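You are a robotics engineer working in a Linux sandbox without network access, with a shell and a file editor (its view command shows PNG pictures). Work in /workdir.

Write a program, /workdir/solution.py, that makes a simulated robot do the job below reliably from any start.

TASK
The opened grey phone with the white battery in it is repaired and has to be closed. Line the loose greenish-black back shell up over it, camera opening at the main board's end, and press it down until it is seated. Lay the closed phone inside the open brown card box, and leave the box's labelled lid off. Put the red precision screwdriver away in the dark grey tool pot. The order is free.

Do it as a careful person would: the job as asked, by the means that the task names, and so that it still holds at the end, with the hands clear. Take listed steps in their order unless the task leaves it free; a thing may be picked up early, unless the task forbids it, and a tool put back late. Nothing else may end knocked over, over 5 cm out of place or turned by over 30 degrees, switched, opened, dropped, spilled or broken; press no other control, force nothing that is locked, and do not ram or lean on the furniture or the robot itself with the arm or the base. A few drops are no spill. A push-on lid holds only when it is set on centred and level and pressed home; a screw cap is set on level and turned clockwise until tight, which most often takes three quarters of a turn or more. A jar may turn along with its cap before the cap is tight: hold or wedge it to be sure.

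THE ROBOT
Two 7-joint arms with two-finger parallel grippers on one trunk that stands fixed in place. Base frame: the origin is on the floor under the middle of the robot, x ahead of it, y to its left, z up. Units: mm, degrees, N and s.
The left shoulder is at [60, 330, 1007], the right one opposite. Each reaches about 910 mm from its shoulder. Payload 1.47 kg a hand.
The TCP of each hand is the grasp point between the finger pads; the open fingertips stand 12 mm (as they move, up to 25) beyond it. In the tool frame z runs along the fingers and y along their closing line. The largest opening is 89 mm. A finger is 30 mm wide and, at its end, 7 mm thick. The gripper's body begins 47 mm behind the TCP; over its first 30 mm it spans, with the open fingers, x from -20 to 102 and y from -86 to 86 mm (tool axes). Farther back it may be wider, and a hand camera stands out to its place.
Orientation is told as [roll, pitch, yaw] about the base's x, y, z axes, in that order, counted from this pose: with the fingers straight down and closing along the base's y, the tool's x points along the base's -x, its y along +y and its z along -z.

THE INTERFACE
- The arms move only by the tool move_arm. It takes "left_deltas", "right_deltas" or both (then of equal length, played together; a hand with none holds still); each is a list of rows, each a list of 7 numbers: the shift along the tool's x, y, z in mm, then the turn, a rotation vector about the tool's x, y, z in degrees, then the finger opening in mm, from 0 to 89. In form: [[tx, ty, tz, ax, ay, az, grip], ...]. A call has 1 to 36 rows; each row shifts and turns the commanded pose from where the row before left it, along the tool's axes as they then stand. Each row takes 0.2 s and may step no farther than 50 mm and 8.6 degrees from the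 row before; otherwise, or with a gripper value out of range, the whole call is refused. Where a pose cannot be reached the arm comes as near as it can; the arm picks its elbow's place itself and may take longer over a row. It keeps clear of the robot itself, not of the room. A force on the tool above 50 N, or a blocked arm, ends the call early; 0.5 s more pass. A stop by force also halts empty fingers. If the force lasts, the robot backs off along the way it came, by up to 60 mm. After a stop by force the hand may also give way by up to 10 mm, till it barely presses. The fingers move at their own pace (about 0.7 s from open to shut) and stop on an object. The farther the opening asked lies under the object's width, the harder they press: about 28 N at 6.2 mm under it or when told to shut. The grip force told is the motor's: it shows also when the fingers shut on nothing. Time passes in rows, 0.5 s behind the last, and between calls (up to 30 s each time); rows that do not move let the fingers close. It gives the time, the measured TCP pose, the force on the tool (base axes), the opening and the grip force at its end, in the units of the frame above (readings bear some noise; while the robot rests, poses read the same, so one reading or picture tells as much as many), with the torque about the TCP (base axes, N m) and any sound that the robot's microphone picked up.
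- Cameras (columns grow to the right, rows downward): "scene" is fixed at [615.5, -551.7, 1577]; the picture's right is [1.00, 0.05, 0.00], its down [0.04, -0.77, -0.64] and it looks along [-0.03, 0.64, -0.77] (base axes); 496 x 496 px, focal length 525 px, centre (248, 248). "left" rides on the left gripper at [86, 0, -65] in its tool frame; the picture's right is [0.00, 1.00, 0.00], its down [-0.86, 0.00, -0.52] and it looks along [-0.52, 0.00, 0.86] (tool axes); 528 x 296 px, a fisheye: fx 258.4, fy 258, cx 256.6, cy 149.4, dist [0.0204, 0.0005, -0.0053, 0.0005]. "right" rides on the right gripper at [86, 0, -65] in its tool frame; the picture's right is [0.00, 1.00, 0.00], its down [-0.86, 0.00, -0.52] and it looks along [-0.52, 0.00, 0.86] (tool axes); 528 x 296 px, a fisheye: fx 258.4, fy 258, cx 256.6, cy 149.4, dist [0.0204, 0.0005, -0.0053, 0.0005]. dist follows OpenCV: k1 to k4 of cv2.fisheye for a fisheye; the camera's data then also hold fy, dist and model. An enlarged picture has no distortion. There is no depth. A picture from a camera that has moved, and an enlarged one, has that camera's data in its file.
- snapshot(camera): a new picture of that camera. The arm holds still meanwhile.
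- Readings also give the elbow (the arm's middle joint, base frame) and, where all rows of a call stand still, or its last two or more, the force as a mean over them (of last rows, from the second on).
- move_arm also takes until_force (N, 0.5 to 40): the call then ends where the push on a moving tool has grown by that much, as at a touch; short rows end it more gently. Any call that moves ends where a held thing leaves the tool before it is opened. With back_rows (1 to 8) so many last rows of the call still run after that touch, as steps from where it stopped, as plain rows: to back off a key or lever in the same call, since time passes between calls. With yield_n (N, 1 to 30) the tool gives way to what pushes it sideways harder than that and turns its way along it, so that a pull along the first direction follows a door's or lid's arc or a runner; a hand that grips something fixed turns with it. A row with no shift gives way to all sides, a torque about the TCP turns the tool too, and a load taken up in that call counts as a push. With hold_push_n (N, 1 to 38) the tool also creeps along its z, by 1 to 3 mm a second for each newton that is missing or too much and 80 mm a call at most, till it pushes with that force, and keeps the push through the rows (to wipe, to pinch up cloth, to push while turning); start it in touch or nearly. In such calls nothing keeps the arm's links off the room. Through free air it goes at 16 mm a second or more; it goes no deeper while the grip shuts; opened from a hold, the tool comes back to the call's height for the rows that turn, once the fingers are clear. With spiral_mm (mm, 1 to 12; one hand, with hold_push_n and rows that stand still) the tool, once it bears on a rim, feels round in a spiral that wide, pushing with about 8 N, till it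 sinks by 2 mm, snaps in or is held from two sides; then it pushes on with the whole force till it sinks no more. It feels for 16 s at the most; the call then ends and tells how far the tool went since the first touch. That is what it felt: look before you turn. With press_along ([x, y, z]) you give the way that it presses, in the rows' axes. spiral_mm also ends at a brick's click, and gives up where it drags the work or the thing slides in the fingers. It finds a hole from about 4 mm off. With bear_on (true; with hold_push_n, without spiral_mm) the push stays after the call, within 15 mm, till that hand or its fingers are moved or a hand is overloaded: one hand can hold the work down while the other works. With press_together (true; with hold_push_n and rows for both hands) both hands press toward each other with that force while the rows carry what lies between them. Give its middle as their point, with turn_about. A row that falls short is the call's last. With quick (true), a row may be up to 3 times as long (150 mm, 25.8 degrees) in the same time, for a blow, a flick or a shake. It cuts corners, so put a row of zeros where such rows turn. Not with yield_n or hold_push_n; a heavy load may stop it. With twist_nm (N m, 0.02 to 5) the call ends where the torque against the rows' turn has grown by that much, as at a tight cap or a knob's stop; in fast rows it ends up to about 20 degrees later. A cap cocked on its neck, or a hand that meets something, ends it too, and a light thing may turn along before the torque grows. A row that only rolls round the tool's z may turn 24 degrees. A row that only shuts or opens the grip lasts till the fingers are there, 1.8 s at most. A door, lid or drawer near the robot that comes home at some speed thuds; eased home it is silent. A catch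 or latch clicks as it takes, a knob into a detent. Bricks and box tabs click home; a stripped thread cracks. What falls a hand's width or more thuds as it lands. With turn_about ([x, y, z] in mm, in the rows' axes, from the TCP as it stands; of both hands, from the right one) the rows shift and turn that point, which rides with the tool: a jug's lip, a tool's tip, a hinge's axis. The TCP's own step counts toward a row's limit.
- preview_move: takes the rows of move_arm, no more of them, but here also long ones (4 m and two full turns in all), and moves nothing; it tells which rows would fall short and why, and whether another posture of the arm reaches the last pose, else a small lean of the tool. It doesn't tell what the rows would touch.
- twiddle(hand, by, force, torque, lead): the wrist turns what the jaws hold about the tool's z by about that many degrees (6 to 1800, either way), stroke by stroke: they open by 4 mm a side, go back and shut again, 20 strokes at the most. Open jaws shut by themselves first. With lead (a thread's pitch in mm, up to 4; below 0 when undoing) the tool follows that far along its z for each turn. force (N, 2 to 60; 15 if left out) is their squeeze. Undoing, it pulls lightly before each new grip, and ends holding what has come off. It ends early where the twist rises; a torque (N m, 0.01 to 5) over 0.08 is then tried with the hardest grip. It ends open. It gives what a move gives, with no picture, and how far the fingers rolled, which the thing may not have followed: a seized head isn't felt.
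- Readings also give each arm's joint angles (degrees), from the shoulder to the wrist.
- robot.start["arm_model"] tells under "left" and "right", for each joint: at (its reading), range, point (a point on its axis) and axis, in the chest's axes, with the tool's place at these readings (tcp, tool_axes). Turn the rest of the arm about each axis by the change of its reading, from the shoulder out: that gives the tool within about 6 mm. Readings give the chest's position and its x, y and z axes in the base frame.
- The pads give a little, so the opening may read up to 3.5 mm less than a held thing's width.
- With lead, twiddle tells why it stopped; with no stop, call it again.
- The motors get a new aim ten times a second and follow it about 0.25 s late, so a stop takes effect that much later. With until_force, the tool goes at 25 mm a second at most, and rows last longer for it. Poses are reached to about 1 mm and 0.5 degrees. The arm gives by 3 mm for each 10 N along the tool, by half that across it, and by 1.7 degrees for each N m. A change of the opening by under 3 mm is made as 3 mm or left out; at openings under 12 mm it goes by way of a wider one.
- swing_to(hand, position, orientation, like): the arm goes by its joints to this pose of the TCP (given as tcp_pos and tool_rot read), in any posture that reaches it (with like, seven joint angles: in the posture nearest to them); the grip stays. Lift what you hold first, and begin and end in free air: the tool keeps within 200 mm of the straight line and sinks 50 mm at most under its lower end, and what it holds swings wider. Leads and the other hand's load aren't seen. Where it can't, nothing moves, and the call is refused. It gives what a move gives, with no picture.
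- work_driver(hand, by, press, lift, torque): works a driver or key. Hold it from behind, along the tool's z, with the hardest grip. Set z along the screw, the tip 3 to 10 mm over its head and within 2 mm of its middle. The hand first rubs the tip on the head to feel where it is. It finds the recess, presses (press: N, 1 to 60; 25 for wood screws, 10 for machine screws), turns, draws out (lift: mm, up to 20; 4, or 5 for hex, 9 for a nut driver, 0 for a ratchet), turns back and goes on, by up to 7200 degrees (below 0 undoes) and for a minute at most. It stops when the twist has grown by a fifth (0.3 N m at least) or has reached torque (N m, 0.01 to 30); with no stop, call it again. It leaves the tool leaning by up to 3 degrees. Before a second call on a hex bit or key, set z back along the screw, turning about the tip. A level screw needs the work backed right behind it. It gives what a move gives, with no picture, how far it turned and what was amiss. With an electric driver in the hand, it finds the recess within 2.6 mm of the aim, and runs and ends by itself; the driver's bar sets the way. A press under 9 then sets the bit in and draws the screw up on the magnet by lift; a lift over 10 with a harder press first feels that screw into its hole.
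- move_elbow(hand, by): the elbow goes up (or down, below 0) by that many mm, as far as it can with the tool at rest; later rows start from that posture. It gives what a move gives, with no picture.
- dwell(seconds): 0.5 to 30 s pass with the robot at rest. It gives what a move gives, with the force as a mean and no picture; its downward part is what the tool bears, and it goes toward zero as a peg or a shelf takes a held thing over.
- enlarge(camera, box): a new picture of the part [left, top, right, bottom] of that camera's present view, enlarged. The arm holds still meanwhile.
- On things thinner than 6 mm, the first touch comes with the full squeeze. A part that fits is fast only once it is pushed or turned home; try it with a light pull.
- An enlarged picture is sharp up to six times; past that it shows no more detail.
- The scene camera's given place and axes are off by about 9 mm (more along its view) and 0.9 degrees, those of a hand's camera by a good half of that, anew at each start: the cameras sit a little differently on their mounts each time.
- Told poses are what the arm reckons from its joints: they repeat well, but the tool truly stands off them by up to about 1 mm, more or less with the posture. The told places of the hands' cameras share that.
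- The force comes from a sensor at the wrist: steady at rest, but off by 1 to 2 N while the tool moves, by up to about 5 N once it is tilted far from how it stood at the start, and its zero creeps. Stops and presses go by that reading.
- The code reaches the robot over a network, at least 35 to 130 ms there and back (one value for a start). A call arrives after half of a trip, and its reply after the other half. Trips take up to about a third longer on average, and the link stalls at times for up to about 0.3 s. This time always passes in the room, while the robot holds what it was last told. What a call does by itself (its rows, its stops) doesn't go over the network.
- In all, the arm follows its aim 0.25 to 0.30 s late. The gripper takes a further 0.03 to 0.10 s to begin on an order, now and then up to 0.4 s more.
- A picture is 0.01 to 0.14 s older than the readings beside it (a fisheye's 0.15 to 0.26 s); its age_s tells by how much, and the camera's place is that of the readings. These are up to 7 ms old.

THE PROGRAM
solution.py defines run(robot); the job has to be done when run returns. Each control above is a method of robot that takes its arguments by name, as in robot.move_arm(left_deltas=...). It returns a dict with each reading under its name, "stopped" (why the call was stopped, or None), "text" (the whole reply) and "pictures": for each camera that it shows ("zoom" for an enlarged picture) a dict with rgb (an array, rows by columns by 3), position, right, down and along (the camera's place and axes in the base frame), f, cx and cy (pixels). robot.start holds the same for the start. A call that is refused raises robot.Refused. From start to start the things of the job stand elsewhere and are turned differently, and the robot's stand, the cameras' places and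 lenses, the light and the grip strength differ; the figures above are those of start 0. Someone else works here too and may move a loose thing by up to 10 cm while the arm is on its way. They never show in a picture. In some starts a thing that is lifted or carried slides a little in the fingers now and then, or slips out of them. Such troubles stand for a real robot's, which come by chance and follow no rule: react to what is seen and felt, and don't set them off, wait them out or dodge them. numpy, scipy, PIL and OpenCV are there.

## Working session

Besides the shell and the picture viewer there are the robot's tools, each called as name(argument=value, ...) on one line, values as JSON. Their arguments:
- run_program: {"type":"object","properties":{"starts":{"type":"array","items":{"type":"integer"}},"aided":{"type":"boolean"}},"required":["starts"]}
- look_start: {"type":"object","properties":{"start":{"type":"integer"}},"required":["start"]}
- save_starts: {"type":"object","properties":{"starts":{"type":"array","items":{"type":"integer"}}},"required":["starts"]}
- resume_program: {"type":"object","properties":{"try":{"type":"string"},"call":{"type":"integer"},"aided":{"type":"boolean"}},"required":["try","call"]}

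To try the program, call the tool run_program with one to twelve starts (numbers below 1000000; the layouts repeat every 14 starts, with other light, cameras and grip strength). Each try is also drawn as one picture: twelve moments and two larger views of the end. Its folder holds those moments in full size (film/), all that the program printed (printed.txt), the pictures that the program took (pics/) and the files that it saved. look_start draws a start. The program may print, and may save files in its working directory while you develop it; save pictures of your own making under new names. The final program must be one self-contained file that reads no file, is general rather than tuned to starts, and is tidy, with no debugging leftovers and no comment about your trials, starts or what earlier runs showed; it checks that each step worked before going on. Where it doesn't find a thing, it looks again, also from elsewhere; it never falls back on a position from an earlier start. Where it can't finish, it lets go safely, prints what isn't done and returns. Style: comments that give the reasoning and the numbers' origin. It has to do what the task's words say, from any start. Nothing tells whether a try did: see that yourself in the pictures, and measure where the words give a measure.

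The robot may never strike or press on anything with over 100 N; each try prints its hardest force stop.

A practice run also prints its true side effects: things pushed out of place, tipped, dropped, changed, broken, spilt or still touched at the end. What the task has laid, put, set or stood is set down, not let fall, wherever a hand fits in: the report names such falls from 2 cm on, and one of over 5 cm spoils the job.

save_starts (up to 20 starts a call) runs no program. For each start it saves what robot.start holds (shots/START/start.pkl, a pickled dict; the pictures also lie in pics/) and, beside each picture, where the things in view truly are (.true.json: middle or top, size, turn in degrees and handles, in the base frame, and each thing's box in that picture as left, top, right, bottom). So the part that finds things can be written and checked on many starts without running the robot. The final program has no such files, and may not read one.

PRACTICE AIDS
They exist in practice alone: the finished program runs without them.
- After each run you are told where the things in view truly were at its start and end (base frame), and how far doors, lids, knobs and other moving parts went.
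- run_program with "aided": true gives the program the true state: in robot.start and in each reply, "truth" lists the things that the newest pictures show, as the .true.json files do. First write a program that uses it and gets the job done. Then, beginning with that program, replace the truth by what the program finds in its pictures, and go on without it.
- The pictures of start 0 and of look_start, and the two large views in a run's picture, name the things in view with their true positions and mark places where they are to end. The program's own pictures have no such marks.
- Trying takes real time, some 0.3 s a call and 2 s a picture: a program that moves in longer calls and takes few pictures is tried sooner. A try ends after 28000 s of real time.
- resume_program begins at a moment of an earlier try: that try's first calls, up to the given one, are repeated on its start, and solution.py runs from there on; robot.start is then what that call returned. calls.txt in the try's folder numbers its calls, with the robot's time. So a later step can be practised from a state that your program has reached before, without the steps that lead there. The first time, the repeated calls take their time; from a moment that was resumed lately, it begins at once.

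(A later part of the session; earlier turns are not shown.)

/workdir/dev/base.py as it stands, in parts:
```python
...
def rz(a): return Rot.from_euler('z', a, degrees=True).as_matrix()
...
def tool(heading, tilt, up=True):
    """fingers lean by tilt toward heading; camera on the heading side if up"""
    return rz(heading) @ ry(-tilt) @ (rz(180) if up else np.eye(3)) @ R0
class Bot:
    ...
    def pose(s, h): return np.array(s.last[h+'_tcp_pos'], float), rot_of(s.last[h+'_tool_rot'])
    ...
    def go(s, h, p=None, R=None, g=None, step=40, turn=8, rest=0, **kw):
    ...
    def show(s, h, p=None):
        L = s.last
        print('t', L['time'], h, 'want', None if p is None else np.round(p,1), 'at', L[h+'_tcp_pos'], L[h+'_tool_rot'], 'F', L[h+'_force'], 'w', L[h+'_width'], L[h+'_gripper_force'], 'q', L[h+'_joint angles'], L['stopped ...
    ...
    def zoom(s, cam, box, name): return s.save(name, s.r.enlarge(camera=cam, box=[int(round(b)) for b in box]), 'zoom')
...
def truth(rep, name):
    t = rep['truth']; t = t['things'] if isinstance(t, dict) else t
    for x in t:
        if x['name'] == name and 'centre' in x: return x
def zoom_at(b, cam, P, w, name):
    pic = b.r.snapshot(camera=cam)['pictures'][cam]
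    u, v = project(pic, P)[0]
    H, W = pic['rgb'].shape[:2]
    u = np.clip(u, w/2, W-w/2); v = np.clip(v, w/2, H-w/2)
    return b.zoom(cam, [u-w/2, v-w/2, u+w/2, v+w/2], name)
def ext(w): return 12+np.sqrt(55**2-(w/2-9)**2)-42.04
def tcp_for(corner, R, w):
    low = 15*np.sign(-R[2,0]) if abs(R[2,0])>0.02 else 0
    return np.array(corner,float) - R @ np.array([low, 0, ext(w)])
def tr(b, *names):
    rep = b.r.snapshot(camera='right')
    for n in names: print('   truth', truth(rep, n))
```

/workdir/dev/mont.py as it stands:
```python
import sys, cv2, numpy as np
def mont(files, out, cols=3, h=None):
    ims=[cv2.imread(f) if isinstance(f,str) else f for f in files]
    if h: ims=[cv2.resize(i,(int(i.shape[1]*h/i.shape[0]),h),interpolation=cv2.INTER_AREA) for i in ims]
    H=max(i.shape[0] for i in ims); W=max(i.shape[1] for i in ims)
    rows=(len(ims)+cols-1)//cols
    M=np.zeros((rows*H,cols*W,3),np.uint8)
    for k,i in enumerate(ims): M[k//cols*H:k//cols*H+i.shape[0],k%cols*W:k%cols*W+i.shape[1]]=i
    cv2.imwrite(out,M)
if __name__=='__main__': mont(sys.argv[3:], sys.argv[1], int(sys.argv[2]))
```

```bash
cd /workdir/runs/004_start1; grep -E '^(t |touch|   truth|stopped|sound|heard)' printed.txt | sed -e 's/ q \[.*\]//' | cut -c1-210 | head -30; python3 ../../dev/mont.py ../../viz/a.png 3 a1.png a3.png a5.png a6.png a7.png a9.png
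```

```text
t 3.0 right want [ 480. -250. 1000.] at [480.2, -250.5, 1000.3] [-0.2, -0.1, -90.1] F [0.1, 0.2, 0.2] w 88.8 0.1 None None
t 6.0 right want [ 520. -250.  950.] at [519.7, -250.4, 950.4] [0.1, 10.3, 179.9] F [-0.1, 0.1, 0.0] w 88.8 0.2 None None
t 8.0 right want [ 687.9 -170.   829.4] at [687.6, -170.6, 830.0] [0.0, 31.0, -179.9] F [0.0, 0.2, 0.2] w 84.8 0.0 None None
t 9.0 right want [ 687.9 -170.   779.4] at [687.8, -170.8, 779.4] [0.0, 31.1, 180.0] F [0.0, 0.2, 0.0] w 84.8 0.0 None None
t 10.9 right want [ 687.9 -170.   765.4] at [687.4, -171.1, 770.0] [0.0, 31.0, -180.0] F [0.2, 0.4, 0.4] w 84.8 0.7 stopped in row 7 (right hand): the force on the tool changed by as much as was asked; the comm
stopped in row 7 (right hand): the force on the tool changed by as much as was asked; the commanded pose now lies on the row's line, as far along as the tool got
touch 0.6336488975700831
t 11.7 right want [ 686.1 -170.   774.4] at [686.6, -170.4, 774.0] [0.0, 31.0, -180.0] F [0.2, 0.3, -0.2] w 84.8 0.1 None None
t 13.5 right want [ 686.1 -170.   774.4] at [686.6, -170.1, 774.2] [0.1, 31.0, -179.9] F [0.2, 0.3, 0.5] w 76.4 18.4 None None
t 14.5 right want [ 686.1 -170.   804.4] at [686.1, -170.3, 804.8] [0.1, 31.0, -180.0] F [0.1, 0.5, -0.6] w 76.4 18.5 None None
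   truth {'name': 'black back shell', 'centre': [690.0, -170.0, 784.0], 'size': [77.0, 156.0, 7.0], 'yaw': -90.0, 'tilt': 0, 'foot_top_z': [780.0, 787.0]}
t 16.8 right want [811.1 -29.  804.4] at [811.1, -29.0, 803.7] [0.0, 31.0, -180.0] F [0.1, 0.3, -0.3] w 76.4 18.1 None None
t 17.6 right want [811.1 -29.  786.4] at [812.5, -28.5, 787.5] [0.0, 31.1, -179.9] F [0.0, 0.1, 0.4] w 76.4 18.1 None None
   truth {'name': 'black back shell', 'centre': [816.0, -29.0, 765.0], 'size': [77.0, 156.0, 7.0], 'yaw': -90.0, 'tilt': 0, 'foot_top_z': [762.0, 769.0]}
   truth {'name': 'opened grey phone', 'centre': [815.0, -29.0, 753.0], 'size': [72.0, 151.0, 6.0], 'yaw': -90.0, 'tilt': 0, 'foot_top_z': [750.0, 756.0]}
t 20.2 right want [811.1 -29.  771.4] at [811.5, -29.0, 778.0] [0.1, 31.0, -179.9] F [0.1, 0.3, 0.7] w 76.4 18.8 stopped in row 9 (right hand): the force on the tool changed by as much as was asked; the command
stopped in row 9 (right hand): the force on the tool changed by as much as was asked; the commanded pose now lies on the row's line, as far along as the tool got
   truth {'name': 'black back shell', 'centre': [815.0, -29.0, 757.0], 'size': [77.0, 156.0, 7.0], 'yaw': -90.0, 'tilt': 0, 'foot_top_z': [753.0, 761.0]}
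   truth {'name': 'opened grey phone', 'centre': [815.0, -29.0, 753.0], 'size': [72.0, 151.0, 6.0], 'yaw': -90.0, 'tilt': 0, 'foot_top_z': [750.0, 756.0]}
t 22.1 right want [811.5 -29.  778. ] at [811.6, -29.0, 778.1] [0.1, 31.0, -179.9] F [0.1, 0.1, 0.0] w 84.8 0.1 None None
t 23.1 right want [811.1 -29.  834.4] at [810.3, -29.2, 834.0] [0.1, 30.9, -179.9] F [0.1, 0.2, -0.2] w 84.8 0.0 None None
   truth {'name': 'black back shell', 'centre': [815.0, -29.0, 757.0], 'size': [77.0, 156.0, 7.0], 'yaw': -90.0, 'tilt': 0, 'foot_top_z': [754.0, 760.0]}
   truth {'name': 'opened grey phone', 'centre': [815.0, -29.0, 753.0], 'size': [72.0, 151.0, 6.0], 'yaw': -90.0, 'tilt': 0, 'foot_top_z': [750.0, 756.0]}
t 25.2 right want [811.1 -29.  834.4] at [810.7, -28.8, 834.7] [0.1, 31.0, -179.9] F [0.2, 0.2, 0.1] w 29.6 0.1 None None
t 26.0 right want [815.2 -29.  796.8] at [816.6, -27.8, 801.4] [-0.1, 31.4, -180.0] F [0.0, 0.7, 1.2] w 29.6 0.0 None None
t 28.3 right want [815.2 -29.  782.8] at [815.2, -28.7, 789.9] [0.1, 31.0, -179.9] F [-0.1, 0.2, 0.9] w 29.6 0.0 stopped in row 8 (right hand): the force on the tool changed by as much as was asked; the command
stopped in row 8 (right hand): the force on the tool changed by as much as was asked; the commanded pose now lies on the row's line, as far along as the tool got
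t 29.5 right want [815.2 -28.7 788.7] at [815.3, -28.6, 789.9] [0.1, 31.0, -179.9] F [0.4, 0.2, 2.1] w 29.6 0.1 None None
t 30.6 right want [815.2 -28.7 787.5] at [815.3, -28.5, 789.8] [0.1, 31.0, -179.9] F [-0.3, -0.1, 3.4] w 29.6 0.1 None None
t 31.8 right want [815.2 -28.7 786.3] at [815.1, -28.6, 789.8] [0.0, 31.2, -179.9] F [0.3, 0.2, 3.7] w 29.6 0.1 None None
```

View /workdir/viz/a.png

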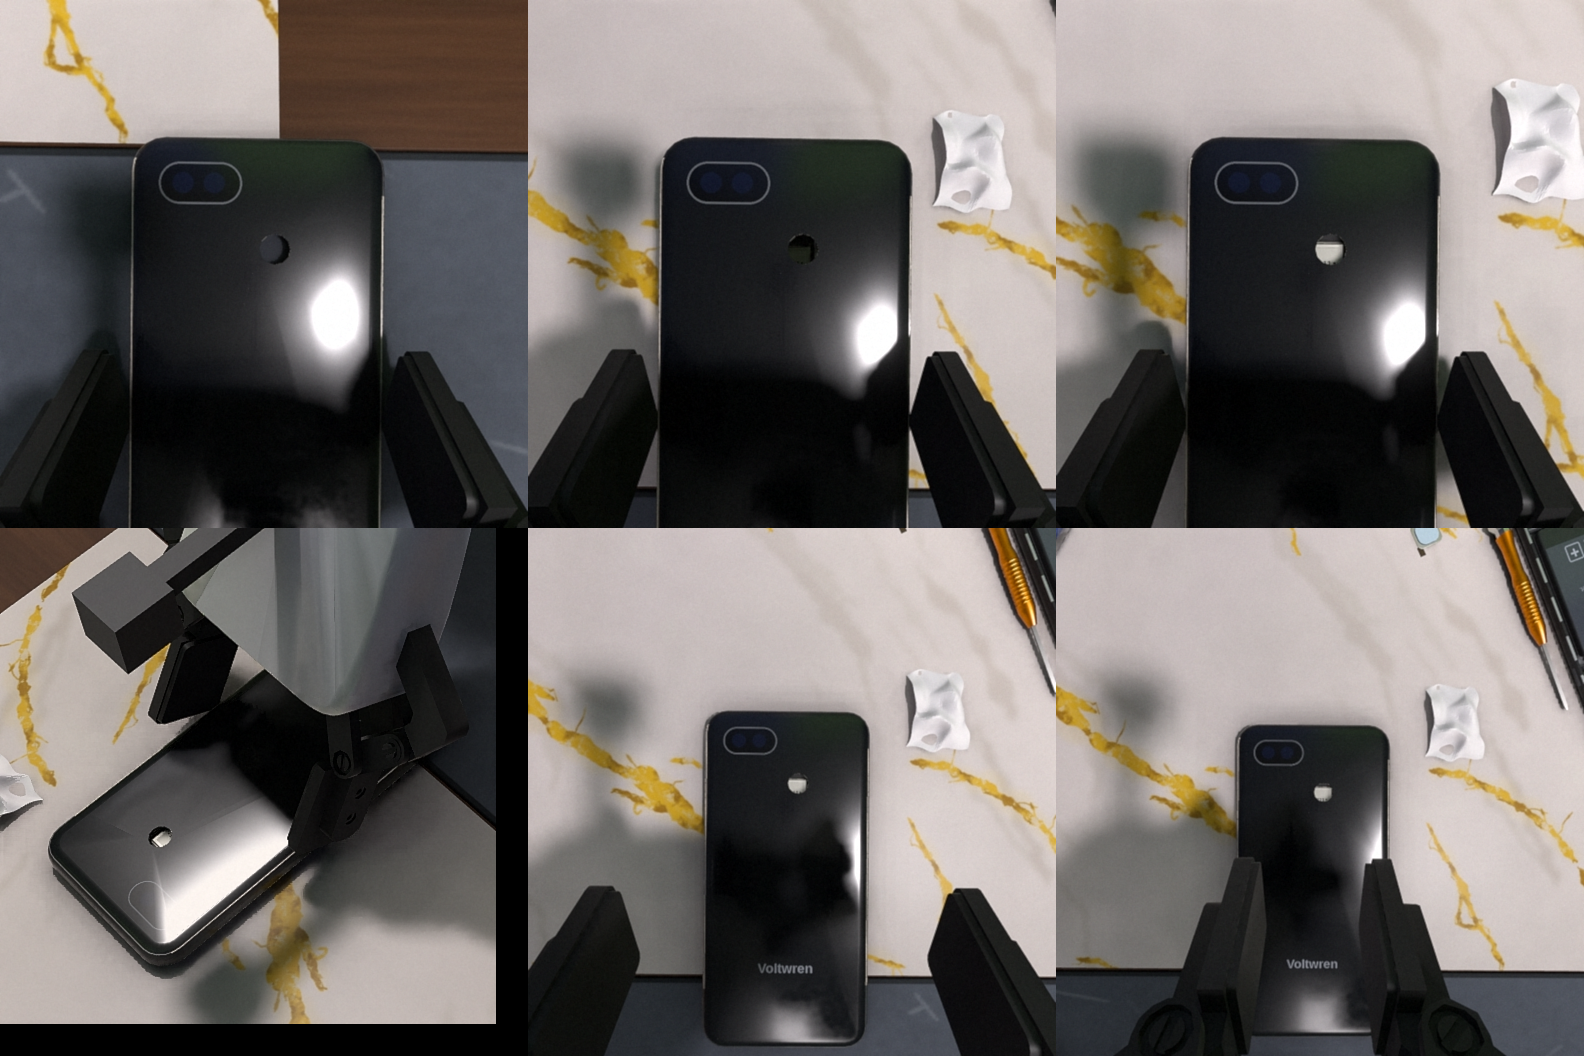

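```bash
cd /workdir; tail -5 runs/004_start1/calls.txt; cat > dev/e4.py <<'EOF'
def extra(r):
    print('   ', [l for l in r['text'].split('\n') if not l.startswith(('left','right','chest','time'))], [k for k in r if not k.startswith(('left','right','chest','time'))])
def run(robot):
    b = Bot(robot); h='right'
    ph = np.array([815.,-29,753]); R = tool(0,31)
    b.go(h, g=0, rest=3)
    T = tcp_for([ph[0], ph[1], 760], R, 0)
    b.go(h, T+[0,0,15])
    r=b.go(h, T+[0,0,-6], step=3, until_force=3)
    for F in (8,12,16,20,25,30,35,38):
        r=robot.move_arm(right_deltas=[[0,0,0,0,0,0,0]]*8, hold_push_n=F, press_along=list(map(float,R.T@[0,0,-1])), bear_on=True)
        b.last=r; b.show(h); extra(r)
        tr(b,'black back shell')
    b.cmd[h]=b.pose(h)
    b.go(h, T+[0,0,60])
    b.zoom(h,[110,0,406,296],'a9'); tr(b,'black back shell','opened grey phone')
    zoom_at(b,'scene',ph,110,'a10')
EOF
cat dev/base.py dev/e4.py > solution.py
```

```text
39 38.4 s move_arm
40 38.4 s enlarge
41 38.5 s snapshot
42 38.6 s snapshot
43 38.6 s enlarge
```

resume_program(try="004_start1", call=43, aided=true)

```text
start 1: the program ran to its end; ended at 65 s after 24 calls; force stops 0; side effects: none; picture: runs/005_start1/film.png
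truly, at the start (base frame, mm): opened grey phone middle [815.0, -29.0, 753.0], turned -90.0 degrees; brown card job box top [671.0, 194.0, 752.0], turned 76.0 degrees; red precision screwdriver middle [644.0, -71.0, 754.0], turned 0.0 degrees; grey tool pot middle [845.0, 226.0, 790.0], turned -53.0 degrees
truly, at the end (base frame, mm): opened grey phone middle [832.0, -19.0, 753.0], turned -90.0 degrees; brown card job box top [671.0, 194.0, 752.0], turned 76.0 degrees; red precision screwdriver middle [644.0, -71.0, 754.0], turned 0.0 degrees; grey tool pot middle [845.0, 226.0, 790.0], turned -53.0 degrees; black back shell middle [832.0, -19.0, 756.0], turned -90.0 degrees; white phone battery middle [819.0, -20.0, 755.0], turned -90.0 degrees; loudspeaker module middle [768.0, -39.0, 755.0], turned -90.0 degrees; black main board middle [882.0, -19.0, 755.0], turned -90.0 degrees; used tissue wad middle [896.0, -101.0, 753.0]; orange precision screwdriver middle [950.0, -140.0, 754.0], turned 108.0 degrees; fingerprint sensor middle [993.0, -86.0, 751.0], turned -65.0 degrees; sim card tray middle [685.0, -165.0, 751.0], turned -119.0 degrees; masking tape scrap middle [686.0, -170.0, 750.0], its own corners [[675.0, -163.0, 751.0], [684.0, -157.0, 750.0], [697.0, -177.0, 750.0], [688.0, -183.0, 751.0]], 100% lying open; green main board middle [916.0, -200.0, 755.0], turned 112.0 degrees; opened black phone middle [959.0, -183.0, 753.0], turned 112.0 degrees; blue pry stick middle [973.0, 115.0, 753.0], turned -120.0 degrees
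truly, parts that move: black phone power key slides from 0 (shut) to 1 (open) mm: -0 at the start, -0 to -0 on the way, -0 at the end
 7.0], 'yaw': -90.0, 'tilt': 0, 'foot_top_z': [753.0, 760.0]}
t 55.6 right want None at [819.7, -27.0, 787.6] [-0.4, 32.4, 179.9] F [-7.2, -3.9, 24.3] w 0.0 22.6 q [30.6, 70.8, -14.6, 48.8, -2.0, 32.1, 30.7] None None
    ['heard: snap'] ['stopped', 'text', 'heard', 'truth', 'pictures']
   truth {'name': 'black back shell', 'centre': [820.0, -26.0, 756.0], 'size': [77.0, 156.0, 7.0], 'yaw': -90.0, 'tilt': 0, 'foot_top_z': [752.0, 759.0]}
t 57.9 right want None at [821.3, -25.9, 787.3] [-0.6, 32.7, 179.8] F [-8.7, -4.5, 29.9] w 0.0 22.2 q [30.5, 71.3, -14.6, 48.0, -2.0, 32.0, 30.7] None None
    [] ['stopped', 'text', 'truth', 'pictures']
   truth {'name': 'black back shell', 'centre': [822.0, -25.0, 756.0], 'size': [77.0, 156.0, 7.0], 'yaw': -90.0, 'tilt': 0, 'foot_top_z': [752.0, 759.0]}
t 60.6 right want None at [822.7, -25.2, 788.0] [-0.7, 33.0, 179.7] F [-0.8, -0.6, 2.5] w 0.0 22.0 q [30.6, 71.2, -14.7, 48.2, -2.1, 31.5, 31.0] stopped in row 8 (right hand): the arm was blocked; the commanded pose is now the measured one None
    ['stops so far: 1', 'stopped in row 8 (right hand): the arm was blocked; the commanded pose is now the measured one'] ['stopped', 'text', 'stops so far', 'stopped in row 8 (right hand)', 'truth', 'pictures']
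   truth {'name': 'black back shell', 'centre': [823.0, -24.0, 756.0], 'size': [77.0, 156.0, 7.0], 'yaw': -90.0, 'tilt': 0, 'foot_top_z': [752.0, 759.0]}
t 63.4 right want None at [831.3, -19.9, 787.9] [-1.6, 35.2, 179.5] F [-0.2, -0.3, 2.8] w 0.0 22.0 q [30.3, 73.7, -15.1, 44.9, -2.3, 30.2, 31.8] stopped in row 8 (right hand): the arm was blocked; the commanded pose is now the measured one None
    ['stops so far: 2', 'stopped in row 8 (right hand): the arm was blocked; the commanded pose is now the measured one'] ['stopped', 'text', 'stops so far', 'stopped in row 8 (right hand)', 'truth', 'pictures']
   truth {'name': 'black back shell', 'centre': [833.0, -19.0, 756.0], 'size': [77.0, 156.0, 7.0], 'yaw': -89.0, 'tilt': 0, 'foot_top_z': [752.0, 759.0]}
t 64.5 right want [815.4 -29.  848.5] at [814.9, -29.6, 846.7] [-1.6, 35.2, 179.5] F [0.1, 0.0, -0.2] w 0.0 22.3 q [32.3, 60.3, -15.4, 60.0, -2.9, 28.3, 30.5] None None
   truth {'name': 'black back shell', 'centre': [832.0, -19.0, 756.0], 'size': [77.0, 156.0, 7.0], 'yaw': -90.0, 'tilt': 0, 'foot_top_z': [752.0, 759.0]}
   truth {'name': 'opened grey phone', 'centre': [832.0, -19.0, 753.0], 'size': [72.0, 151.0, 6.0], 'yaw': -90.0, 'tilt': 0, 'foot_top_z': [750.0, 756.0]}
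```

```bash
cd /workdir/runs/005_start1; grep -E '^(t |   truth|    \[)' printed.txt | sed -e 's/ q \[.*\]//' | cut -c1-170 | head -18
```

```text
t 41.2 right want [815.  -28.8 848. ] at [814.8, -28.9, 849.1] [0.1, 31.0, -179.9] F [-0.1, 0.2, 0.0] w 0.0 22.6 None None
t 42.2 right want [815.4 -29.  803.5] at [816.0, -29.6, 806.2] [0.1, 31.1, -179.9] F [0.2, 0.2, 0.4] w 0.0 22.7 None None
t 44.4 right want [815.4 -29.  782.5] at [815.7, -29.3, 789.2] [0.1, 31.0, -179.9] F [-0.1, 0.3, 0.9] w 0.0 22.1 stopped in row 7 (right hand): the force on the tool chan
t 46.6 right want None at [816.6, -28.7, 788.7] [0.0, 31.3, -179.9] F [-3.0, -1.3, 8.4] w 0.0 22.0 None None
    [] ['stopped', 'text', 'truth', 'pictures']
   truth {'name': 'black back shell', 'centre': [816.0, -28.0, 757.0], 'size': [77.0, 156.0, 7.0], 'yaw': -90.0, 'tilt': 0, 'foot_top_z': [753.0, 760.0]}
t 48.9 right want None at [817.4, -28.4, 789.1] [-0.1, 31.5, -180.0] F [-3.8, -1.6, 11.8] w 0.0 22.0 None None
    [] ['stopped', 'text', 'truth', 'pictures']
   truth {'name': 'black back shell', 'centre': [817.0, -28.0, 757.0], 'size': [77.0, 156.0, 7.0], 'yaw': -90.0, 'tilt': 0, 'foot_top_z': [753.0, 760.0]}
t 51.1 right want None at [817.9, -28.2, 788.9] [-0.2, 31.7, -180.0] F [-5.6, -2.3, 16.3] w 0.0 22.0 None None
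    [] ['stopped', 'text', 'truth', 'pictures']
   truth {'name': 'black back shell', 'centre': [818.0, -28.0, 757.0], 'size': [77.0, 156.0, 7.0], 'yaw': -90.0, 'tilt': 0, 'foot_top_z': [753.0, 760.0]}
t 53.4 right want None at [818.8, -27.3, 788.5] [-0.2, 32.0, 180.0] F [-5.9, -3.5, 19.5] w 0.0 22.0 None None
    [] ['stopped', 'text', 'truth', 'pictures']
   truth {'name': 'black back shell', 'centre': [819.0, -27.0, 757.0], 'size': [77.0, 156.0, 7.0], 'yaw': -90.0, 'tilt': 0, 'foot_top_z': [753.0, 760.0]}
t 55.6 right want None at [819.7, -27.0, 787.6] [-0.4, 32.4, 179.9] F [-7.2, -3.9, 24.3] w 0.0 22.6 None None
    ['heard: snap'] ['stopped', 'text', 'heard', 'truth', 'pictures']
   truth {'name': 'black back shell', 'centre': [820.0, -26.0, 756.0], 'size': [77.0, 156.0, 7.0], 'yaw': -90.0, 'tilt': 0, 'foot_top_z': [752.0, 759.0]}
```

```bash
cd /workdir
cat > dev/e5.py <<'EOF'
def run(robot):
    b = Bot(robot); h='right'; b.show=lambda *a:None
    ph = np.array(truth(robot.start,'opened grey phone')['centre']); sh = ph+[-125,-141,0]
    b.go(h, [480,-250,1000], tool(90,0))
    R = tool(0,31)
    b.go(h, [520,-250,950], tool(0,10))
    G = tcp_for([sh[0]-8, sh[1], 750], R, 85)
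    b.go(h, G+[0,0,60], R, g=85)
    G2 = G - R[:,2]*(ext(75)-ext(85)) + [0,0,2.0]
    b.go(h, G2+[0,0,10]); b.go(h, G2, step=4, rest=2)
    b.go(h, g=71, rest=3)
    P = G2+(ph-sh)+(b.pose(h)[0]-G2)*[1,1,0]
    b.go(h, G2+[0,0,30])
    b.go(h, P+[0,0,30]); b.go(h, P+[0,0,12], rest=2)
    def trial(dx,dy,da):
        Rr = rz(da)@R
        Q = ph+rz(da)@(P-ph)+[dx,dy,0]
        b.go(h, Q+[0,0,9], Rr, rest=2)
        b.go(h, Q+[0,0,-4], step=1.5, until_force=3)
        L=b.last; rep=robot.snapshot(camera='right'); s=truth(rep,'black back shell'); p=truth(rep,'opened grey phone')
        print((dx,dy,da), 'tcp off', np.round(b.pose(h)[0]-P,1), 'shell', s['centre'], s['foot_top_z'], s['yaw'], 'phone', p['centre'], p['yaw'], L.get('heard'))
        b.go(h, Q+[0,0,9], Rr)
    for t in [(0,0,0),(0,.7,0),(0,-.7,0),(0,1.4,0),(0,-1.4,0),(0,2.1,0),(0,-2.1,0),(0,0,0),(.7,0,0),(-.7,0,0),(1.4,0,0),(-1.4,0,0),(2.1,0,0),(-2.1,0,0),(0,0,0),(0,0,.6),(0,0,-.6),(0,0,1.2),(0,0,-1.2),(0,0,0),(0,3.5,0),(0,0,0),(3.5,0,0),(0,0,0)]:
        trial(*t)
EOF
cat dev/base.py dev/e5.py > solution.py
```

```text
(no output)
```

run_program(starts=[0], aided=true)

```text
start 0: the program ran to its end; ended at 113 s after 105 calls; force stops 0; side effects: phone shell is still touched; picture: runs/006_start0/film.png
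truly, at the start (base frame, mm): opened grey phone middle [765.0, -129.0, 753.0], turned -90.0 degrees; brown card job box top [511.0, 153.0, 752.0], turned 84.0 degrees; red precision screwdriver middle [594.0, -171.0, 754.0], turned 0.0 degrees; grey tool pot middle [874.0, 151.0, 790.0], turned 39.0 degrees; brown card job box middle [511.0, 153.0, 767.0], turned 84.0 degrees; blue bottle cap middle [788.0, 279.0, 1061.0], turned -50.0 degrees
truly, at the end (base frame, mm): opened grey phone middle [764.0, -129.0, 753.0], turned -90.0 degrees; brown card job box top [511.0, 153.0, 752.0], turned 84.0 degrees; red precision screwdriver middle [594.0, -171.0, 754.0], turned 0.0 degrees; grey tool pot middle [874.0, 151.0, 790.0], turned 39.0 degrees; black back shell middle [764.0, -129.0, 763.0], turned -90.0 degrees; white phone battery middle [750.0, -129.0, 755.0], turned -90.0 degrees; black main board middle [814.0, -129.0, 755.0], turned -90.0 degrees; loudspeaker module middle [700.0, -148.0, 755.0], turned -90.0 degrees; used tissue wad middle [846.0, -201.0, 753.0]; black phone power key middle [869.0, -263.0, 754.0], slid to -0.0 (shut 0.0, open 1.0); sim card tray middle [635.0, -265.0, 751.0], turned -119.0 degrees; masking tape scrap middle [636.0, -270.0, 750.0], its own corners [[625.0, -263.0, 751.0], [634.0, -257.0, 750.0], [647.0, -277.0, 750.0], [638.0, -283.0, 751.0]], 100% lying open; orange precision screwdriver middle [900.0, -240.0, 754.0], turned 108.0 degrees; fingerprint sensor middle [943.0, -186.0, 751.0], turned -65.0 degrees; green main board middle [866.0, -300.0, 755.0], turned 112.0 degrees; blue pry stick middle [923.0, 15.0, 753.0], turned -120.0 degrees
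truly, parts that move: black phone power key slides from 0 (shut) to 1 (open) mm: -0 at the start, -0 to -0 on the way, -0 at the end
 0.1 -0.7  4.6] shell [765.0, -129.0, 759.0] [755.0, 763.0] -89.0 phone [765.0, -127.0, 753.0] -90.0 None
(0, 2.1, 0) tcp off [-0.4  1.2  2.4] shell [764.0, -127.0, 757.0] [753.0, 761.0] -90.0 phone [764.0, -127.0, 753.0] -90.0 None
(0, -2.1, 0) tcp off [ 0.5 -1.4  4.7] shell [765.0, -130.0, 759.0] [755.0, 763.0] -90.0 phone [764.0, -127.0, 753.0] -90.0 None
(0, 0, 0) tcp off [-0.6 -0.5  4.6] shell [764.0, -129.0, 759.0] [756.0, 763.0] -90.0 phone [764.0, -127.0, 753.0] -90.0 None
(0.7, 0, 0) tcp off [1.2 0.6 4.2] shell [766.0, -128.0, 759.0] [754.0, 763.0] -90.0 phone [766.0, -127.0, 753.0] -90.0 None
(-0.7, 0, 0) tcp off [-0.6 -0.5  2.5] shell [764.0, -129.0, 757.0] [753.0, 761.0] -90.0 phone [764.0, -129.0, 753.0] -90.0 None
(1.4, 0, 0) tcp off [ 1.4 -0.2  4.5] shell [766.0, -128.0, 759.0] [754.0, 764.0] -90.0 phone [764.0, -129.0, 753.0] -90.0 None
(-1.4, 0, 0) tcp off [-0.8  0.6  2.7] shell [764.0, -128.0, 757.0] [753.0, 762.0] -90.0 phone [764.0, -128.0, 753.0] -90.0 None
(2.1, 0, 0) tcp off [ 1.8 -0.2  2.8] shell [767.0, -129.0, 757.0] [751.0, 764.0] -90.0 phone [763.0, -128.0, 753.0] -90.0 None
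(-2.1, 0, 0) tcp off [-2.3  0.2  2.8] shell [762.0, -128.0, 757.0] [753.0, 762.0] -90.0 phone [762.0, -128.0, 753.0] -90.0 None
(0, 0, 0) tcp off [0.3 0.1 3. ] shell [765.0, -128.0, 758.0] [752.0, 764.0] -90.0 phone [762.0, -128.0, 753.0] -90.0 None
(0, 0, 0.6) tcp off [-0.4 -0.3  3.1] shell [764.0, -129.0, 758.0] [752.0, 764.0] -90.0 phone [762.0, -128.0, 753.0] -90.0 None
(0, 0, -0.6) tcp off [ 0.4 -0.2  2.8] shell [765.0, -129.0, 757.0] [751.0, 764.0] -91.0 phone [762.0, -128.0, 753.0] -90.0 None
(0, 0, 1.2) tcp off [0.3 0.6 4.5] shell [765.0, -128.0, 759.0] [754.0, 765.0] -89.0 phone [762.0, -128.0, 753.0] -90.0 None
(0, 0, -1.2) tcp off [ 0.3 -0.7  4.8] shell [765.0, -129.0, 760.0] [755.0, 764.0] -91.0 phone [762.0, -128.0, 753.0] -90.0 None
(0, 0, 0) tcp off [-0.4  0.3  3.1] shell [764.0, -128.0, 758.0] [752.0, 764.0] -90.0 phone [762.0, -128.0, 753.0] -90.0 None
(0, 3.5, 0) tcp off [0.3 3.  5.1] shell [765.0, -125.0, 760.0] [756.0, 764.0] -90.0 phone [764.0, -129.0, 753.0] -91.0 None
(0, 0, 0) tcp off [-0.4  0.9  4.6] shell [765.0, -128.0, 760.0] [754.0, 765.0] -90.0 phone [765.0, -128.0, 753.0] -90.0 None
(3.5, 0, 0) tcp off [ 3.4 -0.4  2.4] shell [768.0, -129.0, 757.0] [751.0, 763.0] -90.0 phone [764.0, -128.0, 753.0] -90.0 None
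(0, 0, 0) tcp off [0.9 0.  2.5] shell [766.0, -129.0, 757.0] [753.0, 762.0] -90.0 phone [766.0, -128.0, 753.0] -90.0 None
```

```bash
cd /workdir/runs/006_start0; cat printed.txt | cut -c1-170
```

```text
(0, 0, 0) tcp off [ 0.6 -0.3  2.5] shell [765.0, -129.0, 757.0] [753.0, 761.0] -90.0 phone [765.0, -129.0, 753.0] -90.0 None
(0, 0.7, 0) tcp off [0.  1.3 2.6] shell [765.0, -127.0, 757.0] [753.0, 761.0] -90.0 phone [765.0, -127.0, 753.0] -90.0 None
(0, -0.7, 0) tcp off [ 0.  -0.9  4.5] shell [765.0, -129.0, 759.0] [755.0, 763.0] -90.0 phone [765.0, -127.0, 753.0] -90.0 None
(0, 1.4, 0) tcp off [0.2 1.2 2.8] shell [765.0, -127.0, 757.0] [753.0, 761.0] -90.0 phone [765.0, -127.0, 753.0] -90.0 None
(0, -1.4, 0) tcp off [ 0.1 -0.7  4.6] shell [765.0, -129.0, 759.0] [755.0, 763.0] -89.0 phone [765.0, -127.0, 753.0] -90.0 None
(0, 2.1, 0) tcp off [-0.4  1.2  2.4] shell [764.0, -127.0, 757.0] [753.0, 761.0] -90.0 phone [764.0, -127.0, 753.0] -90.0 None
(0, -2.1, 0) tcp off [ 0.5 -1.4  4.7] shell [765.0, -130.0, 759.0] [755.0, 763.0] -90.0 phone [764.0, -127.0, 753.0] -90.0 None
(0, 0, 0) tcp off [-0.6 -0.5  4.6] shell [764.0, -129.0, 759.0] [756.0, 763.0] -90.0 phone [764.0, -127.0, 753.0] -90.0 None
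(0.7, 0, 0) tcp off [1.2 0.6 4.2] shell [766.0, -128.0, 759.0] [754.0, 763.0] -90.0 phone [766.0, -127.0, 753.0] -90.0 None
(-0.7, 0, 0) tcp off [-0.6 -0.5  2.5] shell [764.0, -129.0, 757.0] [753.0, 761.0] -90.0 phone [764.0, -129.0, 753.0] -90.0 None
(1.4, 0, 0) tcp off [ 1.4 -0.2  4.5] shell [766.0, -128.0, 759.0] [754.0, 764.0] -90.0 phone [764.0, -129.0, 753.0] -90.0 None
(-1.4, 0, 0) tcp off [-0.8  0.6  2.7] shell [764.0, -128.0, 757.0] [753.0, 762.0] -90.0 phone [764.0, -128.0, 753.0] -90.0 None
(2.1, 0, 0) tcp off [ 1.8 -0.2  2.8] shell [767.0, -129.0, 757.0] [751.0, 764.0] -90.0 phone [763.0, -128.0, 753.0] -90.0 None
(-2.1, 0, 0) tcp off [-2.3  0.2  2.8] shell [762.0, -128.0, 757.0] [753.0, 762.0] -90.0 phone [762.0, -128.0, 753.0] -90.0 None
(0, 0, 0) tcp off [0.3 0.1 3. ] shell [765.0, -128.0, 758.0] [752.0, 764.0] -90.0 phone [762.0, -128.0, 753.0] -90.0 None
(0, 0, 0.6) tcp off [-0.4 -0.3  3.1] shell [764.0, -129.0, 758.0] [752.0, 764.0] -90.0 phone [762.0, -128.0, 753.0] -90.0 None
(0, 0, -0.6) tcp off [ 0.4 -0.2  2.8] shell [765.0, -129.0, 757.0] [751.0, 764.0] -91.0 phone [762.0, -128.0, 753.0] -90.0 None
(0, 0, 1.2) tcp off [0.3 0.6 4.5] shell [765.0, -128.0, 759.0] [754.0, 765.0] -89.0 phone [762.0, -128.0, 753.0] -90.0 None
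(0, 0, -1.2) tcp off [ 0.3 -0.7  4.8] shell [765.0, -129.0, 760.0] [755.0, 764.0] -91.0 phone [762.0, -128.0, 753.0] -90.0 None
(0, 0, 0) tcp off [-0.4  0.3  3.1] shell [764.0, -128.0, 758.0] [752.0, 764.0] -90.0 phone [762.0, -128.0, 753.0] -90.0 None
(0, 3.5, 0) tcp off [0.3 3.  5.1] shell [765.0, -125.0, 760.0] [756.0, 764.0] -90.0 phone [764.0, -129.0, 753.0] -91.0 None
(0, 0, 0) tcp off [-0.4  0.9  4.6] shell [765.0, -128.0, 760.0] [754.0, 765.0] -90.0 phone [765.0, -128.0, 753.0] -90.0 None
(3.5, 0, 0) tcp off [ 3.4 -0.4  2.4] shell [768.0, -129.0, 757.0] [751.0, 763.0] -90.0 phone [764.0, -128.0, 753.0] -90.0 None
(0, 0, 0) tcp off [0.9 0.  2.5] shell [766.0, -129.0, 757.0] [753.0, 762.0] -90.0 phone [766.0, -128.0, 753.0] -90.0 None
```

```bash
cd /workdir
cat > dev/e6.py <<'EOF'
def run(robot):
    b = Bot(robot); h='left'; b.show=lambda *a:None
    bx = truth(robot.start,'brown card job box'); c=np.array(bx['centre']); a=bx['yaw']
    b.go(h, [c[0],c[1],950], tool(a,0,False))
    for tilt,up,hd in ((0,False,a),(31,True,a-180)):
      R = tool(hd,tilt,up)
      b.go(h, [c[0],c[1],900], R)
      for w in (66,70,73,76,79,82):
        G = tcp_for([c[0], c[1], 752], R, w)
        b.go(h, G+[0,0,45], R, g=w, rest=3)
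        G[:2]+= (G-b.pose(h)[0])[:2]
        b.go(h, G+[0,0,38], rest=2)
        b.go(h, G+[0,0,-3], step=4, until_force=2)
        rep=robot.snapshot(camera=h); t=truth(rep,'brown card job box')
        print(tilt, w, b.last['left_width'], 'tip above floor', np.round(b.pose(h)[0]-G,1), t and (t['centre'], t['yaw']))
        if w==76: b.zoom(h,[110,0,406,296],f'in{tilt}')
        b.go(h, G+[0,0,45])
EOF
cat dev/base.py dev/e6.py > solution.py
```

```text
(no output)
```

run_program(starts=[0], aided=true)

```text
start 0: the program ran to its end; ended at 70 s after 65 calls; force stops 0; side effects: job box was pushed out of place; job box is still touched; picture: runs/007_start0/film.png
truly, at the start (base frame, mm): opened grey phone middle [765.0, -129.0, 753.0], turned -90.0 degrees; brown card job box top [511.0, 153.0, 752.0], turned 84.0 degrees; red precision screwdriver middle [594.0, -171.0, 754.0], turned 0.0 degrees; grey tool pot middle [874.0, 151.0, 790.0], turned 39.0 degrees; brown card job box middle [511.0, 153.0, 767.0], turned 84.0 degrees; blue bottle cap middle [788.0, 279.0, 1061.0], turned -50.0 degrees
truly, at the end (base frame, mm): opened grey phone middle [765.0, -129.0, 753.0], turned -90.0 degrees; brown card job box top [511.0, 153.0, 770.0], turned 84.0 degrees; red precision screwdriver middle [594.0, -171.0, 754.0], turned 0.0 degrees; grey tool pot middle [874.0, 151.0, 790.0], turned 39.0 degrees; brown card job box middle [511.0, 153.0, 784.0], turned 84.0 degrees; brown card job box lid middle [580.0, 400.0, 758.0], turned -90.0 degrees; large water bottle middle [788.0, 279.0, 907.0], turned -50.0 degrees; loudspeaker module middle [701.0, -148.0, 755.0], turned -90.0 degrees; white phone battery middle [751.0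, -129.0, 755.0], turned -90.0 degrees; blue bottle cap middle [788.0, 279.0, 1061.0], turned -50.0 degrees; black main board middle [815.0, -129.0, 755.0], turned -90.0 degrees; small black screwdriver middle [904.0, 43.0, 753.0], turned 58.0 degrees; blue pry stick middle [923.0, 15.0, 753.0], turned -120.0 degrees; clear tool bag middle [925.0, 19.0, 755.0]; black back shell middle [640.0, -270.0, 754.0], turned -90.0 degrees
0 66 66.1 tip above floor [ 1.2 -0.2 24.2] ([511.0, 153.0, 767.0], 84.0)
0 70 70.0 tip above floor [-0.1  0.  24.3] ([511.0, 153.0, 767.0], 84.0)
0 73 72.7 tip above floor [-0.1 -0.4 24.3] ([511.0, 153.0, 767.0], 84.0)
0 76 76.0 tip above floor [-0.1 -0.1 24.2] ([511.0, 153.0, 767.0], 84.0)
0 79 78.8 tip above floor [-0.7  0.6 25.3] ([511.0, 153.0, 767.0], 84.0)
0 82 82.1 tip above floor [ 0.5 -0.5 31.8] ([511.0, 153.0, 767.0], 84.0)
31 66 66.1 tip above floor [ 0.7 -0.2 19.1] ([510.0, 153.0, 767.0], 84.0)
31 70 70.0 tip above floor [-0.5  0.8 19.4] ([510.0, 153.0, 767.0], 84.0)
31 73 73.3 tip above floor [ 0.9 -0.1 19.2] ([510.0, 153.0, 767.0], 84.0)
31 76 76.0 tip above floor [-0.3 -0.6 19.2] ([511.0, 153.0, 767.0], 84.0)
31 79 78.8 tip above floor [-0.8 -0.2 30.3] ([511.0, 153.0, 767.0], 84.0)
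31 82 81.5 tip above floor [-0.1 -0.4 30.8] ([511.0, 152.0, 770.0], 84.0)
```

```bash
cd /workdir
cat > dev/e7.py <<'EOF'
def extra(r):
    print('   ', [l for l in r['text'].split('\n') if not l.startswith(('left','right','chest','time'))])
def run(robot):
    b = Bot(robot); h='right'
    ph = np.array(truth(robot.start,'opened grey phone')['centre']); sh = ph+[-125,-141,0]
    bx = truth(robot.start,'brown card job box'); c=np.array(bx['centre']); a=bx['yaw']
    b.go(h, [480,-250,1000], tool(90,0))
    R = tool(0,31)
    b.go(h, [520,-250,950], tool(0,10))
    G = tcp_for([sh[0]-8, sh[1], 750], R, 85)
    b.go(h, G+[0,0,60], R, g=85)
    G2 = G - R[:,2]*(ext(75)-ext(85)) + [0,0,2.0]
    b.go(h, G2+[0,0,10]); b.go(h, G2, step=4, rest=2)
    b.go(h, g=71, rest=3)
    P = G2+(ph-sh)+(b.pose(h)[0]-G2)*[1,1,0]
    b.go(h, G2+[0,0,30])
    b.go(h, P+[0,0,30]); b.go(h, P+[0,0,12], rest=2)
    b.go(h, P+[0,0,-4], step=1.5, until_force=3)
    b.go(h, g=85, rest=3)
    b.go(h, P+[0,0,30]); b.go(h, g=0, rest=3)
    T = tcp_for([ph[0], ph[1], 760], R, 0)
    b.go(h, T+[0,0,15])
    r=b.go(h, T+[0,0,-6], step=3, until_force=3)
    d = np.array([-0.4,-0.12,-1]); d/=np.linalg.norm(d)
    for F in (10,14,18,22,26,30,34,38):
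        r=robot.move_arm(right_deltas=[[0,0,0,0,0,0,0]]*6, hold_push_n=F, press_along=list(map(float,R.T@d)), bear_on=True)
        b.last=r; b.show(h); extra(r)
        tr(b,'black back shell')
    b.cmd[h]=b.pose(h)
    b.go(h, T+[0,0,30], R); b.go(h, g=85, rest=3)
    s=np.array(truth(robot.snapshot(camera=h),'black back shell')['centre'])
    G = tcp_for([s[0]-48, s[1], 751.2], R, 75)
    b.go(h, G+[0,0,20]); b.go(h, G, step=5, rest=2)
    b.go(h, g=66, rest=3)
    b.zoom(h,[110,0,406,296],'b0')
    b.go(h, G+[0,0,20], step=10, rest=5); tr(b,'black back shell','opened grey phone'); print(b.last['right_moment'])
    b.zoom(h,[110,0,406,296],'b1')
    b.go(h, G+[0,0,55], step=10, rest=10); tr(b,'black back shell','opened grey phone')
    u = rz(a)@[1,0,0]
    R1 = tool(a,31)
    b.go(h, tcp_for(c*[1,1,0]-48*u+[0,0,805], R1, 75), R1, step=25, turn=6, rest=2); tr(b,'black back shell','opened grey phone')
    b.zoom(h,[110,0,406,296],'b2')
    R2 = tool(a,31-11)
    Q = tcp_for(c*[1,1,0]-48*u+[0,0,772], R2, 75)
    b.go(h, Q+[0,0,20], R2, rest=2); b.go(h, b.cmd[h][0]+(Q-b.pose(h)[0])*[1,1,0], rest=2)
    b.go(h, Q+[0,0,-2], step=2, until_force=3); tr(b,'black back shell','opened grey phone','brown card job box')
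    b.zoom(h,[110,0,406,296],'b3'); zoom_at(b,'scene',c,130,'b3s')
    b.go(h, g=78.5, rest=3); extra(b.last); tr(b,'black back shell','opened grey phone','brown card job box')
    b.go(h, Q+[0,0,60]); tr(b,'black back shell','opened grey phone','brown card job box')
    b.zoom(h,[110,0,406,296],'b4')
EOF
cat dev/base.py dev/e7.py > solution.py
```

```text
(no output)
```

run_program(starts=[0], aided=true)

```text
start 0: the program ran to its end; ended at 69 s after 58 calls; force stops 0; side effects: none; picture: runs/008_start0/film.png
truly, at the start (base frame, mm): opened grey phone middle [765.0, -129.0, 753.0], turned -90.0 degrees; brown card job box top [511.0, 153.0, 752.0], turned 84.0 degrees; red precision screwdriver middle [594.0, -171.0, 754.0], turned 0.0 degrees; grey tool pot middle [874.0, 151.0, 790.0], turned 39.0 degrees; brown card job box middle [511.0, 153.0, 767.0], turned 84.0 degrees; blue bottle cap middle [788.0, 279.0, 1061.0], turned -50.0 degrees
truly, at the end (base frame, mm): opened grey phone middle [511.0, 152.0, 757.0], turned -7.0 degrees; brown card job box top [512.0, 153.0, 752.0], turned 84.0 degrees; red precision screwdriver middle [594.0, -171.0, 754.0], turned 0.0 degrees; grey tool pot middle [874.0, 151.0, 790.0], turned 39.0 degrees; white phone battery middle [510.0, 138.0, 759.0], turned -7.0 degrees; black back shell middle [511.0, 152.0, 759.0], turned -6.0 degrees; loudspeaker module middle [523.0, 86.0, 758.0], turned -7.0 degrees; brown card job box middle [512.0, 153.0, 767.0], turned 84.0 degrees; black main board middle [516.0, 201.0, 759.0], turned -7.0 degrees; brown card job box lid middle [580.0, 400.0, 758.0], turned -90.0 degrees; large water bottle middle [788.0, 279.0, 907.0], turned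 -50.0 degrees; blue bottle cap middle [788.0, 279.0, 1061.0], turned -50.0 degrees; sim card tray middle [635.0, -265.0, 751.0], turned -119.0 degrees; masking tape scrap middle [636.0, -270.0, 750.0], its own corners [[625.0, -263.0, 751.0], [634.0, -257.0, 750.0], [647.0, -277.0, 750.0], [638.0, -283.0, 751.0]], 100% lying open; small black screwdriver middle [904.0, 43.0, 753.0], turned 58.0 degrees; blue pry stick middle [923.0, 15.0, 753.0], turned -120.0 degrees
truly, parts that move: black phone power key slides from 0 (shut) to 1 (open) mm: -0 at the start, -0 to -0 on the way, -0 at the end
.0, 151.0, 6.0], 'yaw': -6.0, 'tilt': 0, 'foot_top_z': [804.0, 810.0]}
t 61.8 right want [506.8 113.5 813.1] at [506.8, 113.0, 811.7] [0.1, 20.1, -95.9] F [-0.1, 0.1, -1.9] w 76.9 26.9 q [14.7, 36.9, 30.2, 104.3, -6.6, 28.5, -41.2] None None
t 63.0 right want [506.9 114.  813.1] at [506.8, 112.9, 811.6] [0.0, 20.1, -95.9] F [-0.3, 0.0, -1.8] w 76.9 26.8 q [14.7, 37.0, 30.2, 104.4, -6.6, 28.5, -41.2] None None
t 65.7 right want [506.8 113.5 791.1] at [507.0, 112.8, 796.8] [-0.1, 20.3, -96.0] F [-0.3, 0.0, -2.0] w 76.9 27.6 q [15.0, 38.7, 29.7, 104.5, -7.1, 26.7, -41.4] stopped in row 11 (right hand): the force on the tool changed by as much as was asked; the commanded pose now lies on the row's line, as far along as the tool got None
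   truth {'name': 'black back shell', 'centre': [511.0, 154.0, 773.0], 'size': [77.0, 156.0, 7.0], 'yaw': -5.0, 'tilt': 9, 'foot_top_z': [758.0, 789.0]}
   truth {'name': 'opened grey phone', 'centre': [511.0, 153.0, 771.0], 'size': [72.0, 151.0, 6.0], 'yaw': -6.0, 'tilt': 9, 'foot_top_z': [756.0, 786.0]}
   truth {'name': 'brown card job box', 'centre': [511.0, 153.0, 767.0], 'size': [185.0, 100.0, 34.0], 'yaw': 84.0, 'tilt': 0, 'foot_top_z': [750.0, 784.0]}
t 67.5 right want [507.  112.8 796.8] at [507.5, 112.3, 797.1] [0.1, 19.9, -95.9] F [-0.3, 0.0, -0.3] w 77.2 0.1 q [15.4, 38.6, 29.3, 104.3, -7.3, 27.1, -41.0] None None
    ['stops so far: 2']
   truth {'name': 'black back shell', 'centre': [511.0, 152.0, 759.0], 'size': [77.0, 156.0, 7.0], 'yaw': -6.0, 'tilt': 0, 'foot_top_z': [756.0, 763.0]}
   truth {'name': 'opened grey phone', 'centre': [511.0, 152.0, 757.0], 'size': [72.0, 151.0, 6.0], 'yaw': -7.0, 'tilt': 0, 'foot_top_z': [754.0, 760.0]}
   truth {'name': 'brown card job box', 'centre': [512.0, 153.0, 767.0], 'size': [185.0, 100.0, 34.0], 'yaw': 84.0, 'tilt': 0, 'foot_top_z': [750.0, 784.0]}
t 68.6 right want [506.8 113.5 853.1] at [506.8, 114.1, 853.5] [0.1, 19.9, -96.0] F [-0.4, -0.2, -0.4] w 77.2 0.1 q [13.5, 32.7, 32.0, 103.2, -5.0, 33.7, -41.1] None None
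   truth {'name': 'black back shell', 'centre': [511.0, 152.0, 759.0], 'size': [77.0, 156.0, 7.0], 'yaw': -6.0, 'tilt': 0, 'foot_top_z': [756.0, 763.0]}
   truth {'name': 'opened grey phone', 'centre': [511.0, 152.0, 757.0], 'size': [72.0, 151.0, 6.0], 'yaw': -7.0, 'tilt': 0, 'foot_top_z': [754.0, 760.0]}
   truth {'name': 'brown card job box', 'centre': [512.0, 153.0, 767.0], 'size': [185.0, 100.0, 34.0], 'yaw': 84.0, 'tilt': 0, 'foot_top_z': [750.0, 784.0]}
```

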